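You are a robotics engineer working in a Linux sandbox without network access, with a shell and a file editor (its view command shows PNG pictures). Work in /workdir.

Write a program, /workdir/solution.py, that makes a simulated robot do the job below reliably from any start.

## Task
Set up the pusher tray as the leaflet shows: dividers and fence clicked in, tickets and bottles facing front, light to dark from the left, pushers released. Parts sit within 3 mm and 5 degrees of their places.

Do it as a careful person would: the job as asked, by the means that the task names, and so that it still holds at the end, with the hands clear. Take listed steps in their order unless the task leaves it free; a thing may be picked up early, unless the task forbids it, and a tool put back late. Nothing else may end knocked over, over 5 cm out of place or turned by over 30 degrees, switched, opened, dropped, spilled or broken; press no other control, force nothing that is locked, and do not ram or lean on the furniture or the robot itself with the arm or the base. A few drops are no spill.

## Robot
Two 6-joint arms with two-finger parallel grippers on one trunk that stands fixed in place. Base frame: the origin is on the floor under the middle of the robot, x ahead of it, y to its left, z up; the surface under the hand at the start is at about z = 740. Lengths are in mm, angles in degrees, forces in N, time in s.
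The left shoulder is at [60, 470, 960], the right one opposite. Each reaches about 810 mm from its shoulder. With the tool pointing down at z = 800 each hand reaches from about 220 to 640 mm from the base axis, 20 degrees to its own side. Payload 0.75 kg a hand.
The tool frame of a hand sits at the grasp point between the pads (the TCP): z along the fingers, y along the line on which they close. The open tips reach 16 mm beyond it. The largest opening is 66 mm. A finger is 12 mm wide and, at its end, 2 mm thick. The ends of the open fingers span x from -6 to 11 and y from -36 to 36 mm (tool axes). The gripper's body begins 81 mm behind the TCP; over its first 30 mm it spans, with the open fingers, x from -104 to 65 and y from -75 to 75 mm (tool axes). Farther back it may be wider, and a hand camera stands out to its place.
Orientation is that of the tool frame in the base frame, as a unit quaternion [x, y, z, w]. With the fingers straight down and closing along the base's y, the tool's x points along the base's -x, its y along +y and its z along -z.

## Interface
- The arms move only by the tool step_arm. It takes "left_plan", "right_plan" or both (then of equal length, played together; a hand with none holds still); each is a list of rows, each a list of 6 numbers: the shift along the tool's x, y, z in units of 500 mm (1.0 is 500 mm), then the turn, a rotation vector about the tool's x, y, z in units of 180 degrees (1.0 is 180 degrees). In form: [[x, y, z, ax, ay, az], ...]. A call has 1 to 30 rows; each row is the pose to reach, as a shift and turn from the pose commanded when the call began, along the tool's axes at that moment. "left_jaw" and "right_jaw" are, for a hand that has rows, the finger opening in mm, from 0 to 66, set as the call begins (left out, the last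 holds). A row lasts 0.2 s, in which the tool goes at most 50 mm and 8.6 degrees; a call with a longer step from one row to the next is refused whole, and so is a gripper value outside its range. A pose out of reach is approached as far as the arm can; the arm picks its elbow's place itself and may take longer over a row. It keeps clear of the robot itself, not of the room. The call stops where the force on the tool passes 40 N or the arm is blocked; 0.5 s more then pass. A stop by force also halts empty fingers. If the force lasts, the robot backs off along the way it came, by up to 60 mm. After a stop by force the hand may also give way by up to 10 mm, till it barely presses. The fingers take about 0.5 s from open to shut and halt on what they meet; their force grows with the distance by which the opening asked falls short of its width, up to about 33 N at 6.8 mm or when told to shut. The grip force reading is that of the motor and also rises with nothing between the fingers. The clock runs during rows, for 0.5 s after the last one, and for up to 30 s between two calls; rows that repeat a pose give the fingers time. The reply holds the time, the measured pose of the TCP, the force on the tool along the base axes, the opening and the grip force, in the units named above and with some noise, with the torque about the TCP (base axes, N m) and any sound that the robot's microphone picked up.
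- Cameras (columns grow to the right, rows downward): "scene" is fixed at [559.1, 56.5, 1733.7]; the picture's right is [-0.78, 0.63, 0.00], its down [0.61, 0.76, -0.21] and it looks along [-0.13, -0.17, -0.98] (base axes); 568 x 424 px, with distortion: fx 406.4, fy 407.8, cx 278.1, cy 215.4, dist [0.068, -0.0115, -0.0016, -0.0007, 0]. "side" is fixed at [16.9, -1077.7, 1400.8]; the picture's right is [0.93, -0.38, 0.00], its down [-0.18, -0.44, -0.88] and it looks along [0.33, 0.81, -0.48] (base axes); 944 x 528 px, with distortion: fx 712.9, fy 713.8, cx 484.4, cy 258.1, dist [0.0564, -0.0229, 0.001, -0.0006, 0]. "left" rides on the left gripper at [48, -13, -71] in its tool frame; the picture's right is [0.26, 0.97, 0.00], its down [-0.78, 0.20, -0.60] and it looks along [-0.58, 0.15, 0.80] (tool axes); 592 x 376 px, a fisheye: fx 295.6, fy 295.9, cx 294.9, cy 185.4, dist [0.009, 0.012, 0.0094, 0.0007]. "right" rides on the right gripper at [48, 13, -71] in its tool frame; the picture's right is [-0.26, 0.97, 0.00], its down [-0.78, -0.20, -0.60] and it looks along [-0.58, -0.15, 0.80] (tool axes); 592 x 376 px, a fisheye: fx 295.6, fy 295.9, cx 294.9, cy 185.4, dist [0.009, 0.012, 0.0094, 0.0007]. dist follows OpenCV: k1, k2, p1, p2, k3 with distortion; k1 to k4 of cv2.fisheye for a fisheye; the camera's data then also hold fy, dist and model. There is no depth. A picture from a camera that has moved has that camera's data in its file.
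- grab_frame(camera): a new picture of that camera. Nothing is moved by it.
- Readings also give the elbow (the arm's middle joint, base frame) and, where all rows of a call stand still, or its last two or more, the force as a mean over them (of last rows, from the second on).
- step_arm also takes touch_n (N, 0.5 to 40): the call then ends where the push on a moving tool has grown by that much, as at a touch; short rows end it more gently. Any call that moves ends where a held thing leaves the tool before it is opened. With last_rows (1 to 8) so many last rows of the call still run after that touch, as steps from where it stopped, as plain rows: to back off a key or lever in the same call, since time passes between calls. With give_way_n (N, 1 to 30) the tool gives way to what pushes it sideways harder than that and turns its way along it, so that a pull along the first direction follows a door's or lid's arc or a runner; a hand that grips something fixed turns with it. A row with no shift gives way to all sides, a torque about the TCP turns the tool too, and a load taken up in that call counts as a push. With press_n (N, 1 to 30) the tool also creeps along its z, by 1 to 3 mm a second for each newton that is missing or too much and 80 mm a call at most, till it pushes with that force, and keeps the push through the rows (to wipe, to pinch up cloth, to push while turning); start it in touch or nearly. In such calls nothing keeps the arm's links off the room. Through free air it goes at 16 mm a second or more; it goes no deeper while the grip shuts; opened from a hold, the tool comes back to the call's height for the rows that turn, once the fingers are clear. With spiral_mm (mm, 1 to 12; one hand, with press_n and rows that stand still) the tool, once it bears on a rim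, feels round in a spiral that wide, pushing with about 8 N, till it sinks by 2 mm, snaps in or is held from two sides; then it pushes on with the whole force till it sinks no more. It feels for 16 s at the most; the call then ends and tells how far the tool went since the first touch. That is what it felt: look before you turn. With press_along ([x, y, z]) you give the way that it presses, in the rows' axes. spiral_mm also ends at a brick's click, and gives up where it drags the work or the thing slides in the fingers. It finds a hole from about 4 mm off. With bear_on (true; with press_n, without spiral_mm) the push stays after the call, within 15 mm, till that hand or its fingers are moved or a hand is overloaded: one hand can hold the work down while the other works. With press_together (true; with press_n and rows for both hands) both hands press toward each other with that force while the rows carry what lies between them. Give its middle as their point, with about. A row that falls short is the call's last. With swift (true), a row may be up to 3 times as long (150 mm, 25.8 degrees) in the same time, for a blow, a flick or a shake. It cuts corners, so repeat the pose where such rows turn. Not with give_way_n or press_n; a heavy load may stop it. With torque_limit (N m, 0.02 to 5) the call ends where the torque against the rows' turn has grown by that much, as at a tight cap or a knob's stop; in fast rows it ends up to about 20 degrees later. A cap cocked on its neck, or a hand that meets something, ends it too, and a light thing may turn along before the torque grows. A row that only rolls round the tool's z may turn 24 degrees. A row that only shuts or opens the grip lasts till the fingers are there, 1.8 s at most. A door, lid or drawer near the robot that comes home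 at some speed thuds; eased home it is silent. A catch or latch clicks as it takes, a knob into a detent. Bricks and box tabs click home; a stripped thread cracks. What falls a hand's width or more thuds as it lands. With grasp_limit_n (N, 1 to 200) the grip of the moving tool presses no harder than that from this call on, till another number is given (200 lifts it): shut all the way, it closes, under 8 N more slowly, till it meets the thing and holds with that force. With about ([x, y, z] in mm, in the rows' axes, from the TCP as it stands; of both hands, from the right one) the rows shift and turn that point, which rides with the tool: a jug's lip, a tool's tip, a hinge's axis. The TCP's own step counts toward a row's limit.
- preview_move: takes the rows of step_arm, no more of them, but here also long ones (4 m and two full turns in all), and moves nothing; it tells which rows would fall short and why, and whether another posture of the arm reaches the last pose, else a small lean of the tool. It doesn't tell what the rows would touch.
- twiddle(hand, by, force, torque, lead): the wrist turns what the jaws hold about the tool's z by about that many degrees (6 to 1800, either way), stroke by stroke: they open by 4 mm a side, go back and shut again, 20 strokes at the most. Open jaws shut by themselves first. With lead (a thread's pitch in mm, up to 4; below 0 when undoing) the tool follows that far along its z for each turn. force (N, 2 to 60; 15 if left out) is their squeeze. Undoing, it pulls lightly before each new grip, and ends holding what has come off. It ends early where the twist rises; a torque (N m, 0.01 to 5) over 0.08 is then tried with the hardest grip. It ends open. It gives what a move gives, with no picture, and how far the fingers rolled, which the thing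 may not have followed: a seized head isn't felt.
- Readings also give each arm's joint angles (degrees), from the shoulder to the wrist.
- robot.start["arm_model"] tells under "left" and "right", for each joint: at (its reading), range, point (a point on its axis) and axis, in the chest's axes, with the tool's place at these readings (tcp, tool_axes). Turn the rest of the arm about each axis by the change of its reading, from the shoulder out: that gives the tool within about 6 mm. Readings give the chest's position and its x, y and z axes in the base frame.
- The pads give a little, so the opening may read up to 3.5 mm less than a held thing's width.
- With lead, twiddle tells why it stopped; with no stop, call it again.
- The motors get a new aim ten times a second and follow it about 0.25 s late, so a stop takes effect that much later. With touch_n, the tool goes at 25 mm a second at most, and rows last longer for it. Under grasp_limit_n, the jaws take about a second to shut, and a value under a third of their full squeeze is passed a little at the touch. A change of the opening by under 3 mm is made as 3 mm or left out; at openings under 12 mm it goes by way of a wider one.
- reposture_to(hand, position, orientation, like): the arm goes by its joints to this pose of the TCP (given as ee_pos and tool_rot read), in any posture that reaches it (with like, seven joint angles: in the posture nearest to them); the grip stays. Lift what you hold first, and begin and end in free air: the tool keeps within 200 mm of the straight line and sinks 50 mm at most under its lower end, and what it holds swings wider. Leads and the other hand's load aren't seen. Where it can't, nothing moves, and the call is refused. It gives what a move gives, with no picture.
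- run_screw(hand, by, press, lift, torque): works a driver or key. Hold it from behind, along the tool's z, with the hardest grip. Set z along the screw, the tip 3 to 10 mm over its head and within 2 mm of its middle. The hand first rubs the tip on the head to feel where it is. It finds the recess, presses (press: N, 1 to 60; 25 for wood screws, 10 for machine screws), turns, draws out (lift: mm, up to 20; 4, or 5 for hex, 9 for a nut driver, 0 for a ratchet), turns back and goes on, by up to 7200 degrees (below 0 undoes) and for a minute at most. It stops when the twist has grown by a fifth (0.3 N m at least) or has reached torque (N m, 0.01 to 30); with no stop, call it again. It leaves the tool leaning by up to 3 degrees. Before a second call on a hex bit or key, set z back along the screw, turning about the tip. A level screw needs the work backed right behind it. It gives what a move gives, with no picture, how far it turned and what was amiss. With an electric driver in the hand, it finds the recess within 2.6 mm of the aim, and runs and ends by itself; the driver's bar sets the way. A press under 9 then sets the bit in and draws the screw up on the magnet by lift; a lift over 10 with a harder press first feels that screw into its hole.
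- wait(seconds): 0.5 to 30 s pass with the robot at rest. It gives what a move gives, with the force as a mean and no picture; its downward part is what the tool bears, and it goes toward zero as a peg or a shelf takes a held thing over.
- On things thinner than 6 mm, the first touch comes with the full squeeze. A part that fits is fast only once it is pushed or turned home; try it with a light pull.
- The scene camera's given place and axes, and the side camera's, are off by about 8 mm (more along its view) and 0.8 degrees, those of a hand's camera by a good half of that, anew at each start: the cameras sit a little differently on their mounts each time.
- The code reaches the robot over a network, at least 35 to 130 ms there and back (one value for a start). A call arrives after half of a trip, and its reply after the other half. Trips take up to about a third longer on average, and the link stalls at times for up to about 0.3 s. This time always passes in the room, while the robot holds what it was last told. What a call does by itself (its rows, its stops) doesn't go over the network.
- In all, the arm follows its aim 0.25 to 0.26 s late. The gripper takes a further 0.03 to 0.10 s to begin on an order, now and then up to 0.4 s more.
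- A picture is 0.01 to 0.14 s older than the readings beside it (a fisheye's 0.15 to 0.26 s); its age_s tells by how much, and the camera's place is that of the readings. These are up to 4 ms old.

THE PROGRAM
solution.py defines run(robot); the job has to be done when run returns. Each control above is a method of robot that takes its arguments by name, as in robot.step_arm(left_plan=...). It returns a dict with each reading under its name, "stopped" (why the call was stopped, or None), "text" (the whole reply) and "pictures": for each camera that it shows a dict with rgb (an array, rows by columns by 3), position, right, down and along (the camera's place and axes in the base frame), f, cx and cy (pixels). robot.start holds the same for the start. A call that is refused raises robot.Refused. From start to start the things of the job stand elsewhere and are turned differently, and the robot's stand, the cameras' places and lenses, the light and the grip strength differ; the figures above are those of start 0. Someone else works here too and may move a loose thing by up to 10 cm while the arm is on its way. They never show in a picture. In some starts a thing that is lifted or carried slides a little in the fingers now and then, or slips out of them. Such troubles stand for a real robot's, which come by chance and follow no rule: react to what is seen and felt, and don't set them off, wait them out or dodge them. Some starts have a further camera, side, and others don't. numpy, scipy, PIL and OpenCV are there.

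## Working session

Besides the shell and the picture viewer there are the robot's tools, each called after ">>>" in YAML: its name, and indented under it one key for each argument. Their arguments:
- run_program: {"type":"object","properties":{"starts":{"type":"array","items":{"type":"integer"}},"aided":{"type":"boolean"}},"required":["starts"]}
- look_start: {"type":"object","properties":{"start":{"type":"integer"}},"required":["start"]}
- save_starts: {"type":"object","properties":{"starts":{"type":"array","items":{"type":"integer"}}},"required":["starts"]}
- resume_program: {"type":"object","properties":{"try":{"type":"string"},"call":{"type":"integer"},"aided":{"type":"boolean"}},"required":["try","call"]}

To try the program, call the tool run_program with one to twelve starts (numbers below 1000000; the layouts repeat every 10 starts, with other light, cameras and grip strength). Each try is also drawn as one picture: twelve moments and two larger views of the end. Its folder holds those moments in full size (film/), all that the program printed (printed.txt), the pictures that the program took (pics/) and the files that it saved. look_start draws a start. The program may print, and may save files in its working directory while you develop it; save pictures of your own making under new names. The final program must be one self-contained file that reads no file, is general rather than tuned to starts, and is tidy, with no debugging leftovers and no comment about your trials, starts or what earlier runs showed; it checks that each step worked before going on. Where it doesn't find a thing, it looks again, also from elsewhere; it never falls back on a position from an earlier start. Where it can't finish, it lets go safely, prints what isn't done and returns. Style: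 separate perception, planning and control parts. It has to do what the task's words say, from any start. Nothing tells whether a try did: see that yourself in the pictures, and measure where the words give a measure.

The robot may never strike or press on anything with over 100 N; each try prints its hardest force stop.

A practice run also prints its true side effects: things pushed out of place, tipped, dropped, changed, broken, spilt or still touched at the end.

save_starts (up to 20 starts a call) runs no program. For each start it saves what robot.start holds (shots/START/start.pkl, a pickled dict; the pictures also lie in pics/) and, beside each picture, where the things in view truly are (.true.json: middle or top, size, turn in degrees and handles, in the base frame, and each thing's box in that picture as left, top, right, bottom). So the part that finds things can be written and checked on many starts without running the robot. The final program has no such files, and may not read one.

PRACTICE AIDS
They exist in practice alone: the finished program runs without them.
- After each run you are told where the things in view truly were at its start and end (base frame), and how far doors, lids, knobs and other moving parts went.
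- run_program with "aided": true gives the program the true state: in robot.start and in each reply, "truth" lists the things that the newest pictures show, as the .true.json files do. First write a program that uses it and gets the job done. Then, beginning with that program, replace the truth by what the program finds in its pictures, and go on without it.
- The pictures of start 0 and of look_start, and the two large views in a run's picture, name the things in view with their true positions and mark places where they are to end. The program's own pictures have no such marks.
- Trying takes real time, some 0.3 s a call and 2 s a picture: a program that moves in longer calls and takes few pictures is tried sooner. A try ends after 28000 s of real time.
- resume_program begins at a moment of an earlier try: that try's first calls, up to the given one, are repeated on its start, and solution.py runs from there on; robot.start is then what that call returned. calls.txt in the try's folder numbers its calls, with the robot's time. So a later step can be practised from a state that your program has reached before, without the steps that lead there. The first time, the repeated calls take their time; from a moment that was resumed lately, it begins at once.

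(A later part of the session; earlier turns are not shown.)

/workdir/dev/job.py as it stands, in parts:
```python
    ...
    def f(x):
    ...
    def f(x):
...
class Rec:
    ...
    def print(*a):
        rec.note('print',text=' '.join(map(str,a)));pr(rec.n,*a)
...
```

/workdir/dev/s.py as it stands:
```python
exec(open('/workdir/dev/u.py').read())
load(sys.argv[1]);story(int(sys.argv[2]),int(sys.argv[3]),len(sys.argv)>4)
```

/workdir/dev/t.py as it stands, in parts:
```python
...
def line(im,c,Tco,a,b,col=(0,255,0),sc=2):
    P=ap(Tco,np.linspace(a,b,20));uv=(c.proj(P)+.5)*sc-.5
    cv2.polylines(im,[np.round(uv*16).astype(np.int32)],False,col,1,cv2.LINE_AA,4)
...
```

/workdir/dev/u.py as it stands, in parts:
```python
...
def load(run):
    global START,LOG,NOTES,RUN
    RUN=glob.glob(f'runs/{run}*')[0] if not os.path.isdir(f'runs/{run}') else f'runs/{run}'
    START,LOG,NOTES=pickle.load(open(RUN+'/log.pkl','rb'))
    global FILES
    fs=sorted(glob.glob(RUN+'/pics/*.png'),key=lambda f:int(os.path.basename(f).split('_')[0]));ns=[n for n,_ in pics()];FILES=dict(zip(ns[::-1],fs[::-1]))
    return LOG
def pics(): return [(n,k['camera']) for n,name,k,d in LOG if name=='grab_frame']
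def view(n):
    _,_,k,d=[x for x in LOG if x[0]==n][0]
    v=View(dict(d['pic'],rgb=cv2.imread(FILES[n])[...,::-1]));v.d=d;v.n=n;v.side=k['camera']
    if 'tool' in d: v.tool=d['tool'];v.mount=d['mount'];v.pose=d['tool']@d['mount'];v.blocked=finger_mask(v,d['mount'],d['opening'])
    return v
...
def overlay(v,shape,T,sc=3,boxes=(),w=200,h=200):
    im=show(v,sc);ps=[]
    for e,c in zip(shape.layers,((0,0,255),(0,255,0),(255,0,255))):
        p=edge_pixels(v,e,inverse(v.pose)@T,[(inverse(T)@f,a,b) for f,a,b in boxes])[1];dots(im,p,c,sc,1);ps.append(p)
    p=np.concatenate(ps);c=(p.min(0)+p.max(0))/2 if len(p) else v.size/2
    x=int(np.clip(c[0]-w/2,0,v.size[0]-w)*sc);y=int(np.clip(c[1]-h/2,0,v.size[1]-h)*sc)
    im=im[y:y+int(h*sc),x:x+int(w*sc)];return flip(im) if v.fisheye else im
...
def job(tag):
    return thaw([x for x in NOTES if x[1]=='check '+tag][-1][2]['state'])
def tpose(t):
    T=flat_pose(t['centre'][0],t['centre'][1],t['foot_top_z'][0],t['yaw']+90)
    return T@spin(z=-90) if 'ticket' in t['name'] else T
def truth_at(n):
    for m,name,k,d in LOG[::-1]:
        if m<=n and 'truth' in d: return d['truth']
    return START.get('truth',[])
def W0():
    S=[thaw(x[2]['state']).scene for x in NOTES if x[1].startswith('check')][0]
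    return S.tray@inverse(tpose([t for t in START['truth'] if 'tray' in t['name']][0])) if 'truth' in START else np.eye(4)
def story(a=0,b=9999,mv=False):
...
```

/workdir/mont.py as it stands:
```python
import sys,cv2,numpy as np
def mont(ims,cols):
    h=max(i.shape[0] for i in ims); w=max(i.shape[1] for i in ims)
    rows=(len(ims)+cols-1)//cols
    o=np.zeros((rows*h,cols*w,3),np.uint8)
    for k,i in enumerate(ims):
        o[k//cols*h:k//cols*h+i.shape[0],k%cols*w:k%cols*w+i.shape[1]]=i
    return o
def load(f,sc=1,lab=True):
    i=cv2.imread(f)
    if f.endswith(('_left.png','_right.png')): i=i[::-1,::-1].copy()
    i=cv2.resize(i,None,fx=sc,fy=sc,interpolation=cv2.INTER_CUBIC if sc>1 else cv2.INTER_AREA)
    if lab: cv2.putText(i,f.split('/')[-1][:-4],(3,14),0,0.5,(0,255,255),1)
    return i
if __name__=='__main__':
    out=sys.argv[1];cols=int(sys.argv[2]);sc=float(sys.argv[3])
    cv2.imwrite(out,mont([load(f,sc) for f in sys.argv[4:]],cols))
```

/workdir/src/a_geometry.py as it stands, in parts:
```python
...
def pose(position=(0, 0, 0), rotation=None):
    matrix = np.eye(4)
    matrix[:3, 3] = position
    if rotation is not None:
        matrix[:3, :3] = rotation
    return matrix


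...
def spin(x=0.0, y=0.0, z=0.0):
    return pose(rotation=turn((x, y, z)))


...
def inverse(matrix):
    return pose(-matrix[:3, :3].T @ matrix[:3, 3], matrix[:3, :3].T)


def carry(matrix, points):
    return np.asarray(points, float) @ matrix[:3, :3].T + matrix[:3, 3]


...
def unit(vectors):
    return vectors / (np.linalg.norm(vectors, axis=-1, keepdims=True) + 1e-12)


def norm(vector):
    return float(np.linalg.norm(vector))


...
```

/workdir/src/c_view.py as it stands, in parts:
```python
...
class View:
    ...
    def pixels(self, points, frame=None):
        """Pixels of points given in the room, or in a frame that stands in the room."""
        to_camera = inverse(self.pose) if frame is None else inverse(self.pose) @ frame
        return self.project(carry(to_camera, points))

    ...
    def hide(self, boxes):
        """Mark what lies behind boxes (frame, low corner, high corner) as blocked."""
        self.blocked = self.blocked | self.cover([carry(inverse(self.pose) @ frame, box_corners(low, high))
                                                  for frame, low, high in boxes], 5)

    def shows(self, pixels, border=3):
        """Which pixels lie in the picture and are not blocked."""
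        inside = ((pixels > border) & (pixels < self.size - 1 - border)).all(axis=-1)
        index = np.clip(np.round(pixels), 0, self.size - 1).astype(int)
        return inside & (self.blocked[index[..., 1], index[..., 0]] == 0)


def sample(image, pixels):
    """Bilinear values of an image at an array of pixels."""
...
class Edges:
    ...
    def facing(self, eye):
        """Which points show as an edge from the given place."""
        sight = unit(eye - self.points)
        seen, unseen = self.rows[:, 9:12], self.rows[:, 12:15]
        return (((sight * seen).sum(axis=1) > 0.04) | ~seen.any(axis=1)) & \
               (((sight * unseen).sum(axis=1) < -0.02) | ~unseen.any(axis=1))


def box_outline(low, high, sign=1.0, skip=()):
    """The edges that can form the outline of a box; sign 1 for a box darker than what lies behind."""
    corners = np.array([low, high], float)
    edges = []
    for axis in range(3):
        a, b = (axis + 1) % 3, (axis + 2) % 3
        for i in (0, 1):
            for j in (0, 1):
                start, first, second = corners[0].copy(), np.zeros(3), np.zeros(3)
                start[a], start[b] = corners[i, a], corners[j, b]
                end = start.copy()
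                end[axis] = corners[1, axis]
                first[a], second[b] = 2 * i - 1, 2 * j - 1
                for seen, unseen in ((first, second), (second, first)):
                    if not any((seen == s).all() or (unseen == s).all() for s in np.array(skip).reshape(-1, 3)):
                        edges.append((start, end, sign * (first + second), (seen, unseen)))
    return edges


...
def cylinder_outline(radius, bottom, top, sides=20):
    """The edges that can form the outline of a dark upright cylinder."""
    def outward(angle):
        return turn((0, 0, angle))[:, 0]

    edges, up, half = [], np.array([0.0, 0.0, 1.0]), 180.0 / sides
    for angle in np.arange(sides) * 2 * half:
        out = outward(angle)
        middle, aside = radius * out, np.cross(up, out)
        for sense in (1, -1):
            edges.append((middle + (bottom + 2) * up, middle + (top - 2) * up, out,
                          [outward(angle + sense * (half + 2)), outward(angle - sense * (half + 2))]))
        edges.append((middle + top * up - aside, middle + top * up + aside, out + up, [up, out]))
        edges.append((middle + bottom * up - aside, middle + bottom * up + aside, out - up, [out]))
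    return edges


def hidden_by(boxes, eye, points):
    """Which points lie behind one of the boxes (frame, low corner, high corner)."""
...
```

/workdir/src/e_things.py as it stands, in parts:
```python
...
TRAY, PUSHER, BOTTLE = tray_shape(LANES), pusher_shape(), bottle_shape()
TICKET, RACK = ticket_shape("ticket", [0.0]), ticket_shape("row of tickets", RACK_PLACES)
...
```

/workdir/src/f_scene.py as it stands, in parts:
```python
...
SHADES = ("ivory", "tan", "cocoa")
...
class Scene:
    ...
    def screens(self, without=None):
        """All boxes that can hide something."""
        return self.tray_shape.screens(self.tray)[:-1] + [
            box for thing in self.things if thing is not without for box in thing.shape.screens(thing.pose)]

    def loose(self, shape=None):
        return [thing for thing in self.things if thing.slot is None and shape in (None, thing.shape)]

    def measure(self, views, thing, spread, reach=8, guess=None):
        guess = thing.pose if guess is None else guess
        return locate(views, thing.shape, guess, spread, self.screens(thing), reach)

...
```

View /workdir/v/a.png

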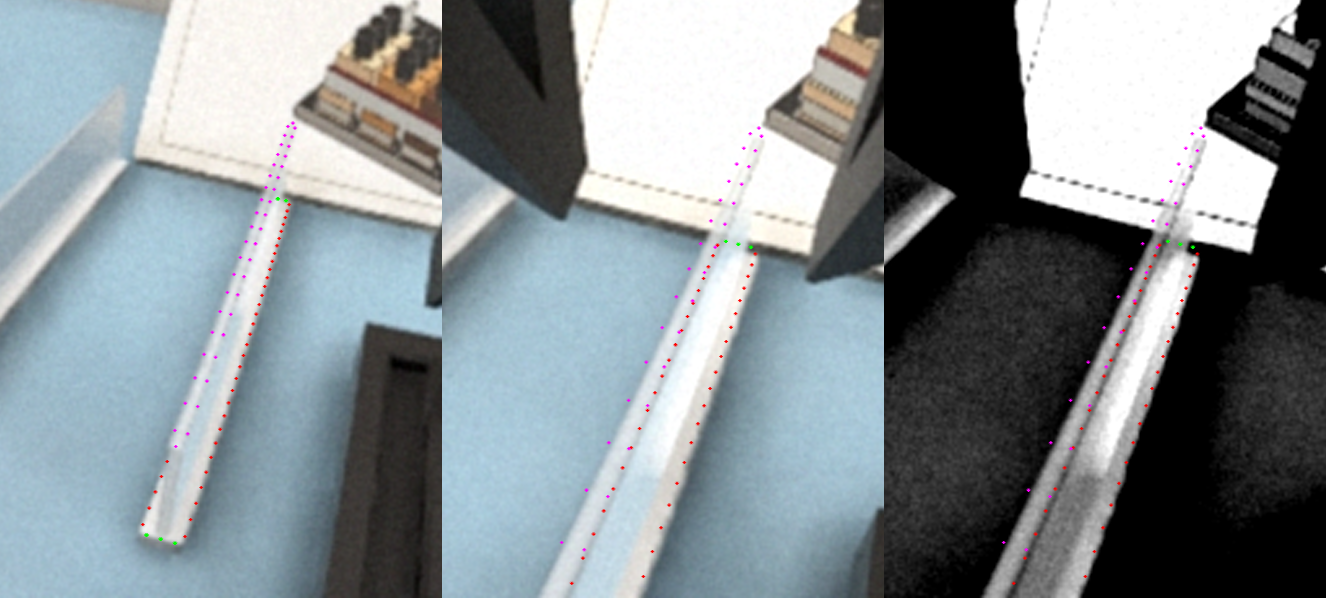

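```bash
cd /workdir && cat > dev/g1.py <<'E'
exec(open('/workdir/dev/u.py').read())
rows=[]
for r in ('013_start49','013_start41','013_start47'):
    load(r);S=job('divider 4').scene;V=[view(n) for n,_ in pics() if 54<n<78];row=[]
    for shade in SHADES:
      for shape in (BOTTLE,TICKET):
        for sgn in (-1,1):
            best=None
            for t in S.things:
                if t.shape is shape and t.shade==shade:
                    if shape is BOTTLE: a,b=np.meshgrid(np.arange(24,-24,-.5),np.arange(64,-2,-.5));P=np.dstack([0*a+12.3*sgn,a,b]);nrm=np.array([sgn,0,0])
                    else: a,b=np.meshgrid(np.arange(-24,24,.5),np.arange(54,-12,-.5));P=np.dstack([a,0*a+1.7*sgn,b]);nrm=np.array([0,sgn,0])
                    for v in V:
                        eye=(inverse(t.pose)@v.pose)[:3,3]-(0,0,30);q=eye@nrm/norm(eye)**2;px=v.pixels(P,t.pose)
                        if v.shows(px).all() and not hidden_by(S.screens(t),v.pose[:3,3],carry(t.pose,P[20:100:10,10:90:10].reshape(-1,3))).any() and (best is None or q>best[0]): best=(q,v,t,P)
            if best and best[0]>0:
                q,v,t,P=best;f=S.measure([v],t,(2,2,1,.3,.3,1),3);row.append(sample(v.rgb,v.pixels(P,f.pose))[...,::-1])
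            else: row.append(np.zeros((132,96,3),np.uint8))
    rows.append(np.hstack(row))
cv2.imwrite('v/a.png',np.vstack(rows))
print([t for t in START['truth'] if 'ticket' in t['name']][0])
E
python3 dev/g1.py
```

```text
{'name': 'ivory price ticket', 'centre': [340.0, 211.0, 766.0], 'size': [42.0, 4.0, 42.0], 'yaw': -80.0, 'tilt': 0, 'foot_top_z': [745.0, 787.0]}
```

View /workdir/v/a.png

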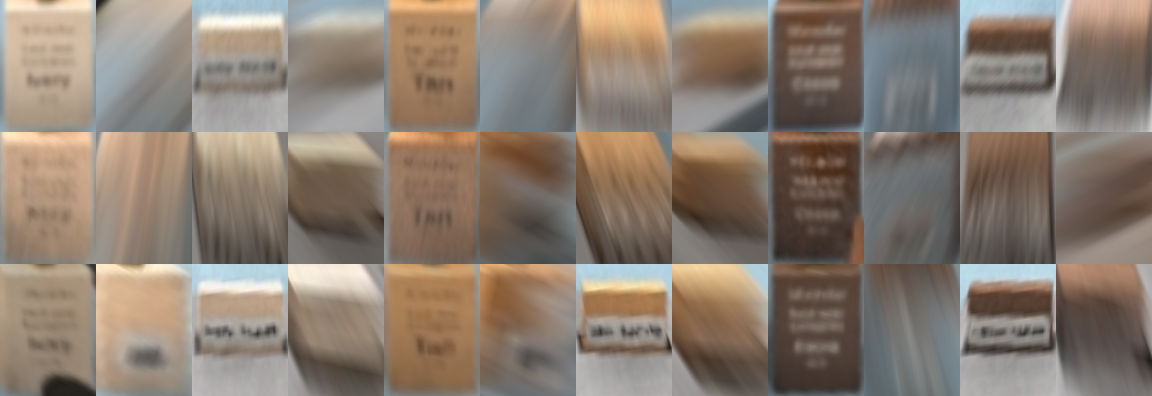

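```bash
cd /workdir && cat > dev/f7.py <<'E'
exec(open('/workdir/dev/u.py').read())
load('013_start41');story(145,158,True)
for n in (150,158,164):print(n,[(t['centre'],t['tilt'],t['foot_top_z']) for t in truth_at(n) if 'divider' in t['name'] and t['foot_top_z'][0]>745])
f1=lambda x:' '.join('%.1f'%v for v in x)
for r in sorted(glob.glob('runs/013*')):
    load(os.path.basename(r));tr=[tpose(t) for t in START['truth'] if 'tray' in t['name']][0];W=W0()
    for i,(n,name,k,d) in enumerate(LOG):
        if name=='grab_frame' and 'sight' in d['stack'] and 'lower' in LOG[min(i+1,len(LOG)-1)][3]['stack']:
            F=[x[2] for x in NOTES if x[0]==n and x[1]=='fit']
            if F[0]['shape']!='ticket': continue
            t=min([t for t in truth_at(n) if 'ticket' in t['name']],key=lambda t:norm((W@tpose(t)-F[0]['pose'])[:3,3]))
            est=carry(inverse(F[-1]['pose'])@F[0]['pose'],(0,0,21));tru=carry(inverse(tr),t['centre'])
            a,b=LOG[i+1][3],LOG[i+2][3];ok='lower' in LOG[i+3][3]['stack']
            R=tr[:3,:3].T
            print(r[-2:],n,k['camera'][0],'true-est',f1(tru-est),'tilt',t['tilt'],'hover miss',f1(R@(a['tool']-a['goal'])[:3,3]),'in',f1(R@(b['tool']-b['goal'])[:3,3]),'' if ok else 'FAIL')
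E
python3 dev/f7.py | cut -c1-135
```

```text
145    divider measure_grasp 0.59/44 | d -0.1 -0.3 0.0 -0.0 0.2 0.0 | err 1.1 0.0 0.4 -0.1 0.5 -0.1
145    tray measure_tray 0.82/297 | d 0.6 0.5 -0.3 0.0 0.0 -0.0 | err 0.6 0.5 -0.3 0.0 0.0 -0.0
146 ['w', 'follow'] 323.5 -14.5 865.6 miss 0.1 -0.6 2.2 F -0.6 -1.0 -5.8 w 1.7  
147 ['w', 'follow'] 418.9 -15.2 861.7 miss 0.9 1.9 -1.7 F -7.6 12.5 0.2 w 1.7  
148 ['w', 'follow'] 419.0 -16.4 812.2 miss 1.0 0.7 -1.2 F 1.5 -0.8 2.6 w 1.7  
149 ['w', 'follow'] 418.3 -16.2 802.0 miss 0.3 0.8 -2.5 F -0.4 1.8 2.8 w 1.7  
150    divider measure_grasp 0.84/45 | d -0.1 -0.3 0.0 -0.1 0.3 -0.0 | err 2.1 -0.2 0.3 0.1 0.5 -0.1
150    tray measure_tray 0.78/477 | d -0.0 0.0 0.1 0.0 -0.0 -0.0 | err 0.6 0.6 -0.2 0.1 -0.0 -0.1
151 ['w', 'follow'] 418.9 -16.3 796.0 miss 0.9 0.7 -1.6 F -2.1 4.7 2.4 w 1.7  
152 ['w', 'follow'] 419.1 -16.9 788.6 miss 1.1 0.2 -0.1 F -5.0 10.0 4.2 w 1.7  
153 ['w', 'lean'] 419.2 -17.2 788.5  F -3.6 4.9 8.0 w 1.7  
154 ['w', 'lean'] 419.5 -17.3 788.7  F -3.4 6.0 0.9 w 1.7  
155 ['w', 'grip'] 419.6 -17.2 788.7  F -3.5 5.9 0.4 w 15.7  
156 ['w', 'follow'] 420.9 -17.9 823.4 miss 1.3 -0.7 0.7 F -0.1 -0.1 -5.6 w 15.7  
157 ['w', 'follow'] 321.3 -15.9 863.7 miss -2.1 -1.6 1.1 F 5.0 -12.4 -2.9 w 65.8  
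158    tray measure_tray 0.93/329 | d -0.2 -0.1 0.2 -0.1 0.2 0.0 | err 0.3 0.5 0.0 0.0 0.1 -0.1
158    divider put 0.89/121 | d -3.8 -0.3 -0.4 -0.4 -2.4 -0.3 | err -3.9 -0.1 -1.4 -0.4 -2.3 -0.3
150 [([417.0, -15.0, 785.0], 0, [766.0, 805.0])]
158 [([419.0, -16.0, 772.0], 0, [753.0, 791.0])]
164 [([419.0, -16.0, 772.0], 0, [753.0, 791.0])]
40 258 l true-est 0.2 1.3 -0.9 tilt 0 hover miss 0.0 1.0 -0.4 in -0.6 0.3 -0.1 
40 284 l true-est 1.2 0.4 -1.4 tilt 0 hover miss 0.2 -0.6 -0.3 in 0.1 -0.7 6.6 FAIL
40 289 l true-est 0.5 0.4 -0.6 tilt 1 hover miss 1.2 -0.1 0.3 in -0.0 -0.2 0.8 
40 316 l true-est 1.7 0.0 -2.9 tilt 0 hover miss -0.8 -0.0 -0.7 in -1.2 1.2 -1.1 
41 351 l true-est -0.0 1.0 0.8 tilt 0 hover miss 1.3 1.3 -1.4 in 0.8 -0.9 0.7 
41 377 r true-est -0.1 -0.3 -0.7 tilt 0 hover miss 0.0 -0.0 0.3 in 0.2 -0.7 0.1 
41 403 r true-est 0.2 -0.4 -0.3 tilt 0 hover miss 0.5 -0.0 -0.0 in 0.3 0.9 0.7 
41 430 l true-est -0.9 0.5 -0.7 tilt 0 hover miss 0.8 -0.2 0.4 in 0.6 -0.5 0.9 
42 286 l true-est -1.3 1.7 0.4 tilt 0 hover miss 0.1 -0.5 0.1 in 0.5 -0.6 0.8 
42 312 l true-est -0.8 0.8 0.8 tilt 0 hover miss -0.4 1.5 -2.5 in 0.1 0.7 -1.0 
42 337 l true-est 1.3 -0.7 -2.9 tilt 0 hover miss 0.5 1.4 -0.5 in -0.3 0.7 5.1 FAIL
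42 342 l true-est 1.3 -0.1 -2.5 tilt 1 hover miss -0.0 1.1 -1.3 in -0.6 1.5 -0.9 
43 258 l true-est -0.2 0.8 -0.4 tilt 0 hover miss 0.3 0.0 0.1 in 0.8 -0.0 1.0 
43 283 l true-est 0.5 0.6 -0.2 tilt 0 hover miss -0.9 -0.7 0.5 in 0.5 0.0 -0.0 
43 308 l true-est 0.2 -0.1 -1.5 tilt 1 hover miss 0.7 0.1 0.1 in -0.1 0.4 0.5 
45 286 l true-est 0.4 -0.3 -1.5 tilt 0 hover miss -0.6 0.3 0.9 in 0.1 -0.1 2.1 
45 312 r true-est -0.3 -0.7 -0.6 tilt 0 hover miss 0.4 0.5 0.2 in 0.3 0.3 -0.7 
45 338 l true-est -0.2 -0.2 -0.5 tilt 0 hover miss 0.5 0.5 0.6 in 0.4 0.7 0.4 
45 364 l true-est 2.5 -1.0 -2.6 tilt 0 hover miss 0.1 0.4 -1.4 in -0.8 -0.8 8.6 FAIL
45 369 l true-est 2.5 -0.4 -2.4 tilt 0 hover miss -0.4 -0.8 0.4 in -0.6 -1.4 8.4 FAIL
45 374 l true-est 1.9 -0.2 -2.3 tilt 1 hover miss 0.8 0.0 0.4 in 0.3 -2.0 9.8 FAIL
45 379 l true-est 0.5 -0.1 -0.9 tilt 1 hover miss 0.1 1.4 -0.1 in -1.1 -2.1 2.5 
46 253 l true-est -0.6 -0.0 -0.4 tilt 0 hover miss 0.9 -0.4 1.4 in 0.7 -0.3 1.8 
46 280 l true-est -0.5 0.6 -0.1 tilt 1 hover miss -0.4 -0.2 0.9 in 0.1 -0.1 0.1 
46 305 l true-est -1.0 -1.0 -0.8 tilt 1 hover miss 0.3 -0.4 0.3 in 0.8 -0.6 6.3 FAIL
46 310 l true-est -1.4 0.5 0.0 tilt 0 hover miss 0.7 -0.7 -0.1 in 0.4 -0.4 1.2 
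47 257 l true-est 0.7 0.5 0.3 tilt 0 hover miss -0.8 -0.7 -0.7 in 0.0 -0.4 -0.1 
47 283 r true-est -0.3 -1.3 -0.6 tilt 0 hover miss -0.0 -0.6 0.7 in 0.3 0.2 0.5 
47 310 l true-est -0.1 -0.5 0.5 tilt 1 hover miss -0.2 -1.0 1.5 in 0.1 -0.4 5.4 FAIL
47 315 l true-est 0.5 -0.9 -0.9 tilt 1 hover miss 0.7 -0.5 -0.0 in 0.4 -0.1 1.1 
47 341 l true-est 0.5 -0.5 -0.6 tilt 0 hover miss 0.4 -0.7 0.8 in 0.2 -0.3 0.8 
48 284 l true-est -1.3 1.2 0.1 tilt 0 hover miss 1.2 0.4 -0.1 in 0.4 0.4 -0.3 
48 309 l true-est -0.5 1.1 0.3 tilt 0 hover miss 1.2 1.0 -0.8 in 0.9 0.0 0.5 
48 334 l true-est 0.2 0.2 -0.1 tilt 0 hover miss -0.3 0.2 0.8 in 0.5 -0.7 2.7 
```

```bash
cd /workdir && python3 dev/s.py 013_start45 355 380 | cut -c1-110; cat > dev/f8.py <<'E'
exec(open('/workdir/dev/u.py').read())
load('013_start45');S=job('ivory ticket').scene;ims=[]
for n in (364,):
    F=[x[2] for x in NOTES if x[0]==n and x[1]=='fit'];v=view(n);v.hide(TICKET.screens(F[0]['pose']))
    ims.append(overlay(v,TRAY,F[1]['pose'],2.2,[b for t in S.things if t.slot for b in t.shape.screens(t.pose)],592,376))
cv2.imwrite('v/a.png',np.vstack(ims))
E
python3 dev/f8.py
```

```text
359    ticket measure_grasp 0.85/20 | d -0.2 0.2 0.7 -0.0 0.1 -0.0 | err -0.1 1.1 0.0 0.2 0.2 -0.1
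359    tray measure_tray 0.91/141 | d 1.7 -0.0 -0.1 0.0 -0.0 0.1 | err 1.7 -0.0 -0.1 0.0 -0.0 0.1
364    ticket measure_grasp 0.85/20 | d 0.0 0.0 0.3 -0.0 0.1 -0.1 | err -0.5 0.6 0.9 0.0 -0.0 -0.0
364    tray measure_tray 0.81/323 | d 1.7 -0.6 -0.9 -0.4 -0.1 0.0 | err 3.4 -0.6 -1.1 -0.3 -0.2 0.1
366 PRINT retry ivory ticket
369    ticket measure_grasp 0.85/20 | d 0.0 -0.0 0.0 -0.0 0.0 -0.0 | err -0.3 0.5 0.8 -0.1 0.1 0.1
369    tray measure_tray 0.81/340 | d -0.1 0.2 0.2 -0.1 -0.0 -0.0 | err 3.3 -0.4 -0.8 -0.5 -0.2 0.1
371 PRINT retry ivory ticket
374    ticket measure_grasp 0.85/20 | d 0.0 -0.0 -0.0 -0.0 0.0 -0.0 | err -0.0 0.9 0.5 0.3 -0.5 0.1
374    tray measure_tray 0.77/310 | d -0.3 0.1 0.0 -0.1 -0.1 0.0 | err 3.0 -0.4 -0.8 -0.6 -0.3 0.1
376 PRINT retry ivory ticket
379    ticket measure_grasp 0.85/20 | d -0.0 0.0 0.0 -0.0 -0.0 -0.0 | err 0.2 1.2 1.2 0.4 -1.1 -0.1
379    tray measure_tray 0.71/308 | d -1.1 0.4 0.9 0.2 0.0 0.0 | err 1.9 -0.0 0.1 -0.4 -0.2 0.1
```

View /workdir/v/a.png

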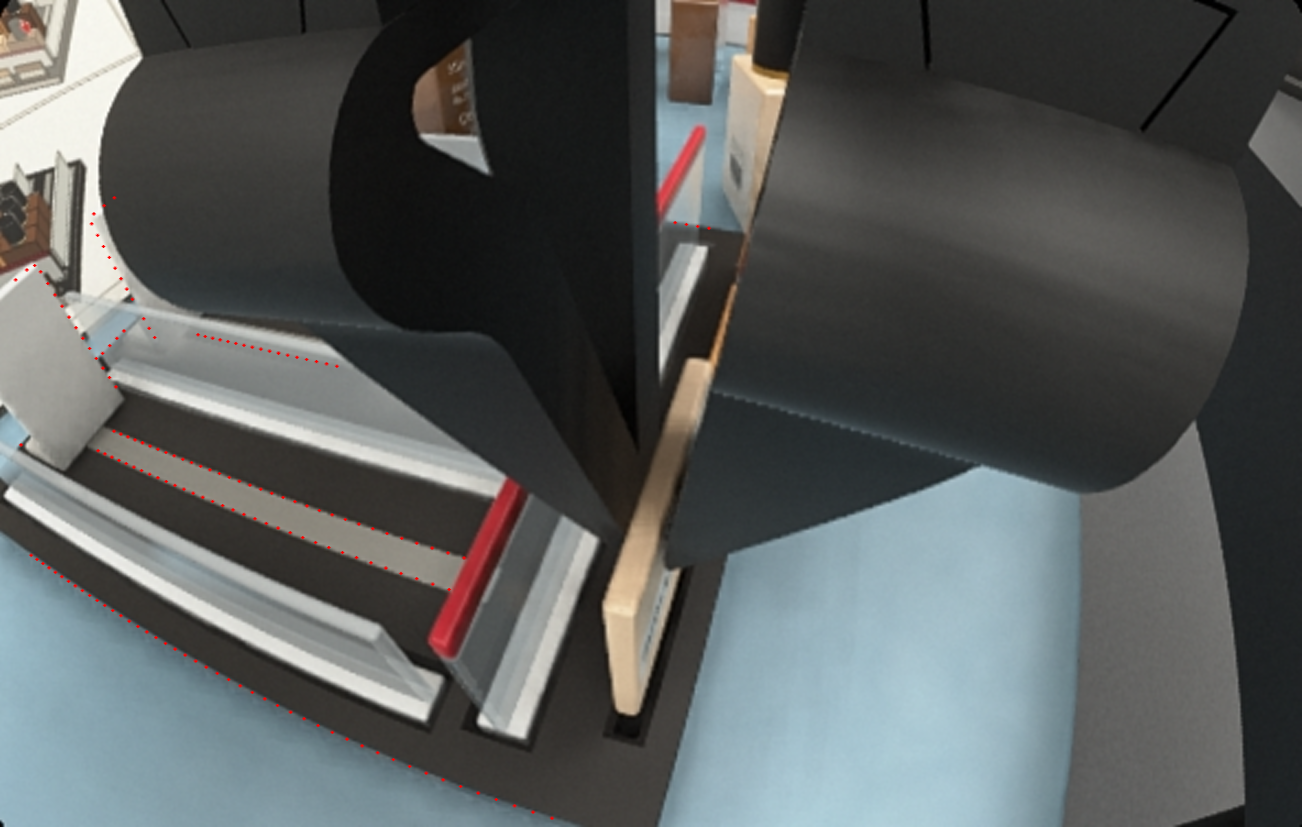

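```bash
cd /workdir && python3 - <<'E'
p='src/c_view.py';s=open(p).read()
old=s[s.index("        sight = unit(eye - self.points)\n"):s.index("def box_outline")]
new='''        sight = unit(eye - self.points)
        seen, unseen = self.rows[:, 9:12], self.rows[:, 12:15]
        toward, away = (sight * seen).sum(axis=1), (sight * unseen).sum(axis=1)
        return np.where(unseen.any(axis=1), (toward > 0) & (away < 0), (toward > 0.04) | ~seen.any(axis=1))


'''
s=s.replace(old,new).replace("outward(angle + sense * (half + 2)), outward(angle - sense * (half + 2))","outward(angle + sense * half), outward(angle - sense * half)")
open(p,'w').write(s)
E
cat > dev/g2.py <<'E'
exec(open('/workdir/dev/u.py').read())
load('013_start47');S=job('divider 4').scene;V=[view(n) for n,_ in pics() if 54<n<66]
T=sorted(S.loose(TICKET),key=lambda t:t.pose[1,3])[1].pose
a,b=np.meshgrid(np.arange(-130,130,.5),np.arange(-35,35,.5));out=[]
for v in V[:3]+V[4:5]:
    im=sample(v.rgb,v.pixels(np.dstack([a,b,0*a+12]),T))[...,::-1].copy()
    for x in range(-120,121,20): cv2.line(im,(260+2*x,0),(260+2*x,8),(0,0,255))
    for y in range(-30,31,10): cv2.line(im,(0,70+2*y),(8,70+2*y),(0,0,255))
    out.append(im)
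cv2.imwrite('v/a.png',mont(out,2))
E
python3 dev/g2.py
```

```text
(no output)
```

View /workdir/v/a.png

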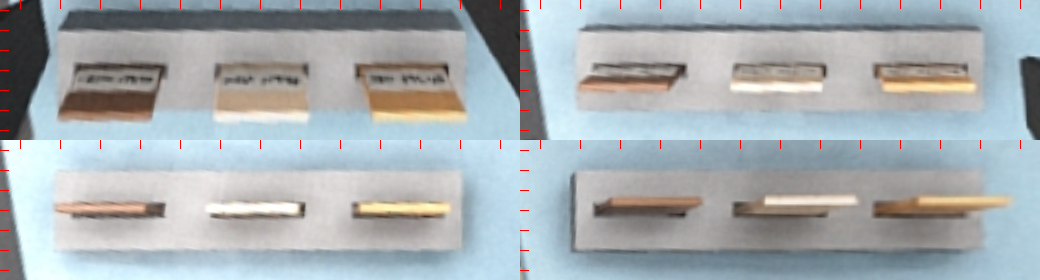

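```bash
cd /workdir && cat > dev/g3.py <<'E'
exec(open('/workdir/dev/u.py').read())
def face_points(shape):
    if shape is BOTTLE: 
        z,y=np.meshgrid(np.r_[np.linspace(35,54,8),np.linspace(11,21,8)],[-18,-9,-6,-3,0,3,6,9,18],indexing='ij');return np.dstack([0*y-12.3,y,z]),np.array([-1.,0,0])
    x,z=np.meshgrid(np.linspace(-14,14,16),[32,17,18.5,20,21.5,23,24.5,26,37],indexing='ij');return np.dstack([x,0*x-1.7,z]),np.array([0,-1.,0])
out={}
for r in sorted(glob.glob('runs/013*')):
    load(os.path.basename(r));S=job('divider 4').scene;n0=[n for n,t,k in NOTES if t=='check survey'][0];n1=[n for n,t,k in NOTES if t=='check divider 4'][0]
    V=[view(n) for n,_ in pics() if n0<n<=n1]
    for t in S.loose(BOTTLE)+S.loose(TICKET):
        P,nrm=face_points(t.shape);k=0
        for v in V:
            f=None
            for side in(0,180):
                T=t.pose@spin(z=side);sq=unit((inverse(T)@v.pose)[:3,3]-P.mean((0,1)))@nrm
                if sq<.2: continue
                f=f or S.measure([v],t,(2,2,1,.3,.3,1),3)
                T=f.pose@spin(z=side);px=v.pixels(P,T)
                ok=(v.shows(px)&~hidden_by(S.screens(t),v.pose[:3,3],carry(T,P.reshape(-1,3))).reshape(P.shape[:2])).all(1)
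                if f.share<.4 or min(ok[:8].sum(),ok[8:].sum())<4: continue
                c=sample(v.smooth,px);ref=(c[:,:1]+c[:,-1:])/2;dev=(np.abs(c[:,1:-1]-ref).mean(2)/(ref.mean(2)+10)).mean(1)
                out.setdefault((t.shape.name,t.shade,side),[]).append((sq,dev[:8][ok[:8]].mean(),dev[8:][ok[8:]].mean()));k+=sq>.3
        if k==0: print(r,t,'no view')
for k,a in sorted(out.items()):
    a=np.array(a)
    for lo,hi in((.2,.32),(.32,1)):
        b=a[(a[:,0]>lo)&(a[:,0]<=hi)]
        if len(b): print(k,lo,len(b),np.percentile(b[:,2]-b[:,1] if k[0]=='bottle' else (b[:,1]+b[:,2])/2,[0,5,50,95,100]))
E
python3 dev/g3.py
```

```text
runs/013_start40 tan ticket no view
runs/013_start41 tan bottle no view
runs/013_start41 ivory bottle no view
runs/013_start42 tan bottle no view
runs/013_start42 ivory ticket no view
runs/013_start43 tan bottle no view
runs/013_start43 ivory bottle no view
runs/013_start43 tan ticket no view
runs/013_start45 cocoa bottle no view
runs/013_start45 tan ticket no view
runs/013_start46 cocoa bottle no view
runs/013_start47 tan bottle no view
runs/013_start48 ivory bottle no view
runs/013_start48 tan bottle no view
runs/013_start48 cocoa bottle no view
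runs/013_start49 ivory bottle no view
runs/013_start49 cocoa bottle no view
runs/013_start49 tan bottle no view
runs/013_start49 tan ticket no view
('bottle', 'cocoa', 0) 0.2 16 [-0.25 -0.19  0.    0.03  0.04]
('bottle', 'cocoa', 0) 0.32 33 [-0.13 -0.11 -0.02  0.01  0.02]
('bottle', 'cocoa', 180) 0.2 2 [-0.07 -0.06 -0.01  0.04  0.05]
('bottle', 'ivory', 0) 0.2 18 [-0.    0.    0.01  0.03  0.03]
('bottle', 'ivory', 0) 0.32 42 [-0.04 -0.03  0.    0.02  0.03]
('bottle', 'ivory', 180) 0.2 2 [0.12 0.12 0.15 0.18 0.18]
('bottle', 'ivory', 180) 0.32 3 [0.12 0.12 0.13 0.14 0.14]
('bottle', 'tan', 0) 0.2 17 [-0.04 -0.    0.03  0.07  0.07]
('bottle', 'tan', 0) 0.32 42 [-0.02  0.    0.02  0.04  0.07]
('bottle', 'tan', 180) 0.2 3 [-0.01 -0.    0.04  0.07  0.07]
('ticket', 'cocoa', 0) 0.2 1 [0.51 0.51 0.51 0.51 0.51]
('ticket', 'cocoa', 0) 0.32 9 [0.63 0.65 0.74 0.82 0.83]
('ticket', 'cocoa', 180) 0.2 3 [0.14 0.14 0.17 0.19 0.19]
('ticket', 'ivory', 0) 0.2 1 [0.05 0.05 0.05 0.05 0.05]
('ticket', 'ivory', 0) 0.32 8 [0.12 0.12 0.13 0.15 0.16]
('ticket', 'ivory', 180) 0.2 4 [0.12 0.13 0.17 0.23 0.24]
('ticket', 'tan', 0) 0.2 1 [0.12 0.12 0.12 0.12 0.12]
('ticket', 'tan', 0) 0.32 5 [0.21 0.21 0.23 0.25 0.25]
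('ticket', 'tan', 180) 0.2 4 [0.16 0.16 0.19 0.21 0.21]
```

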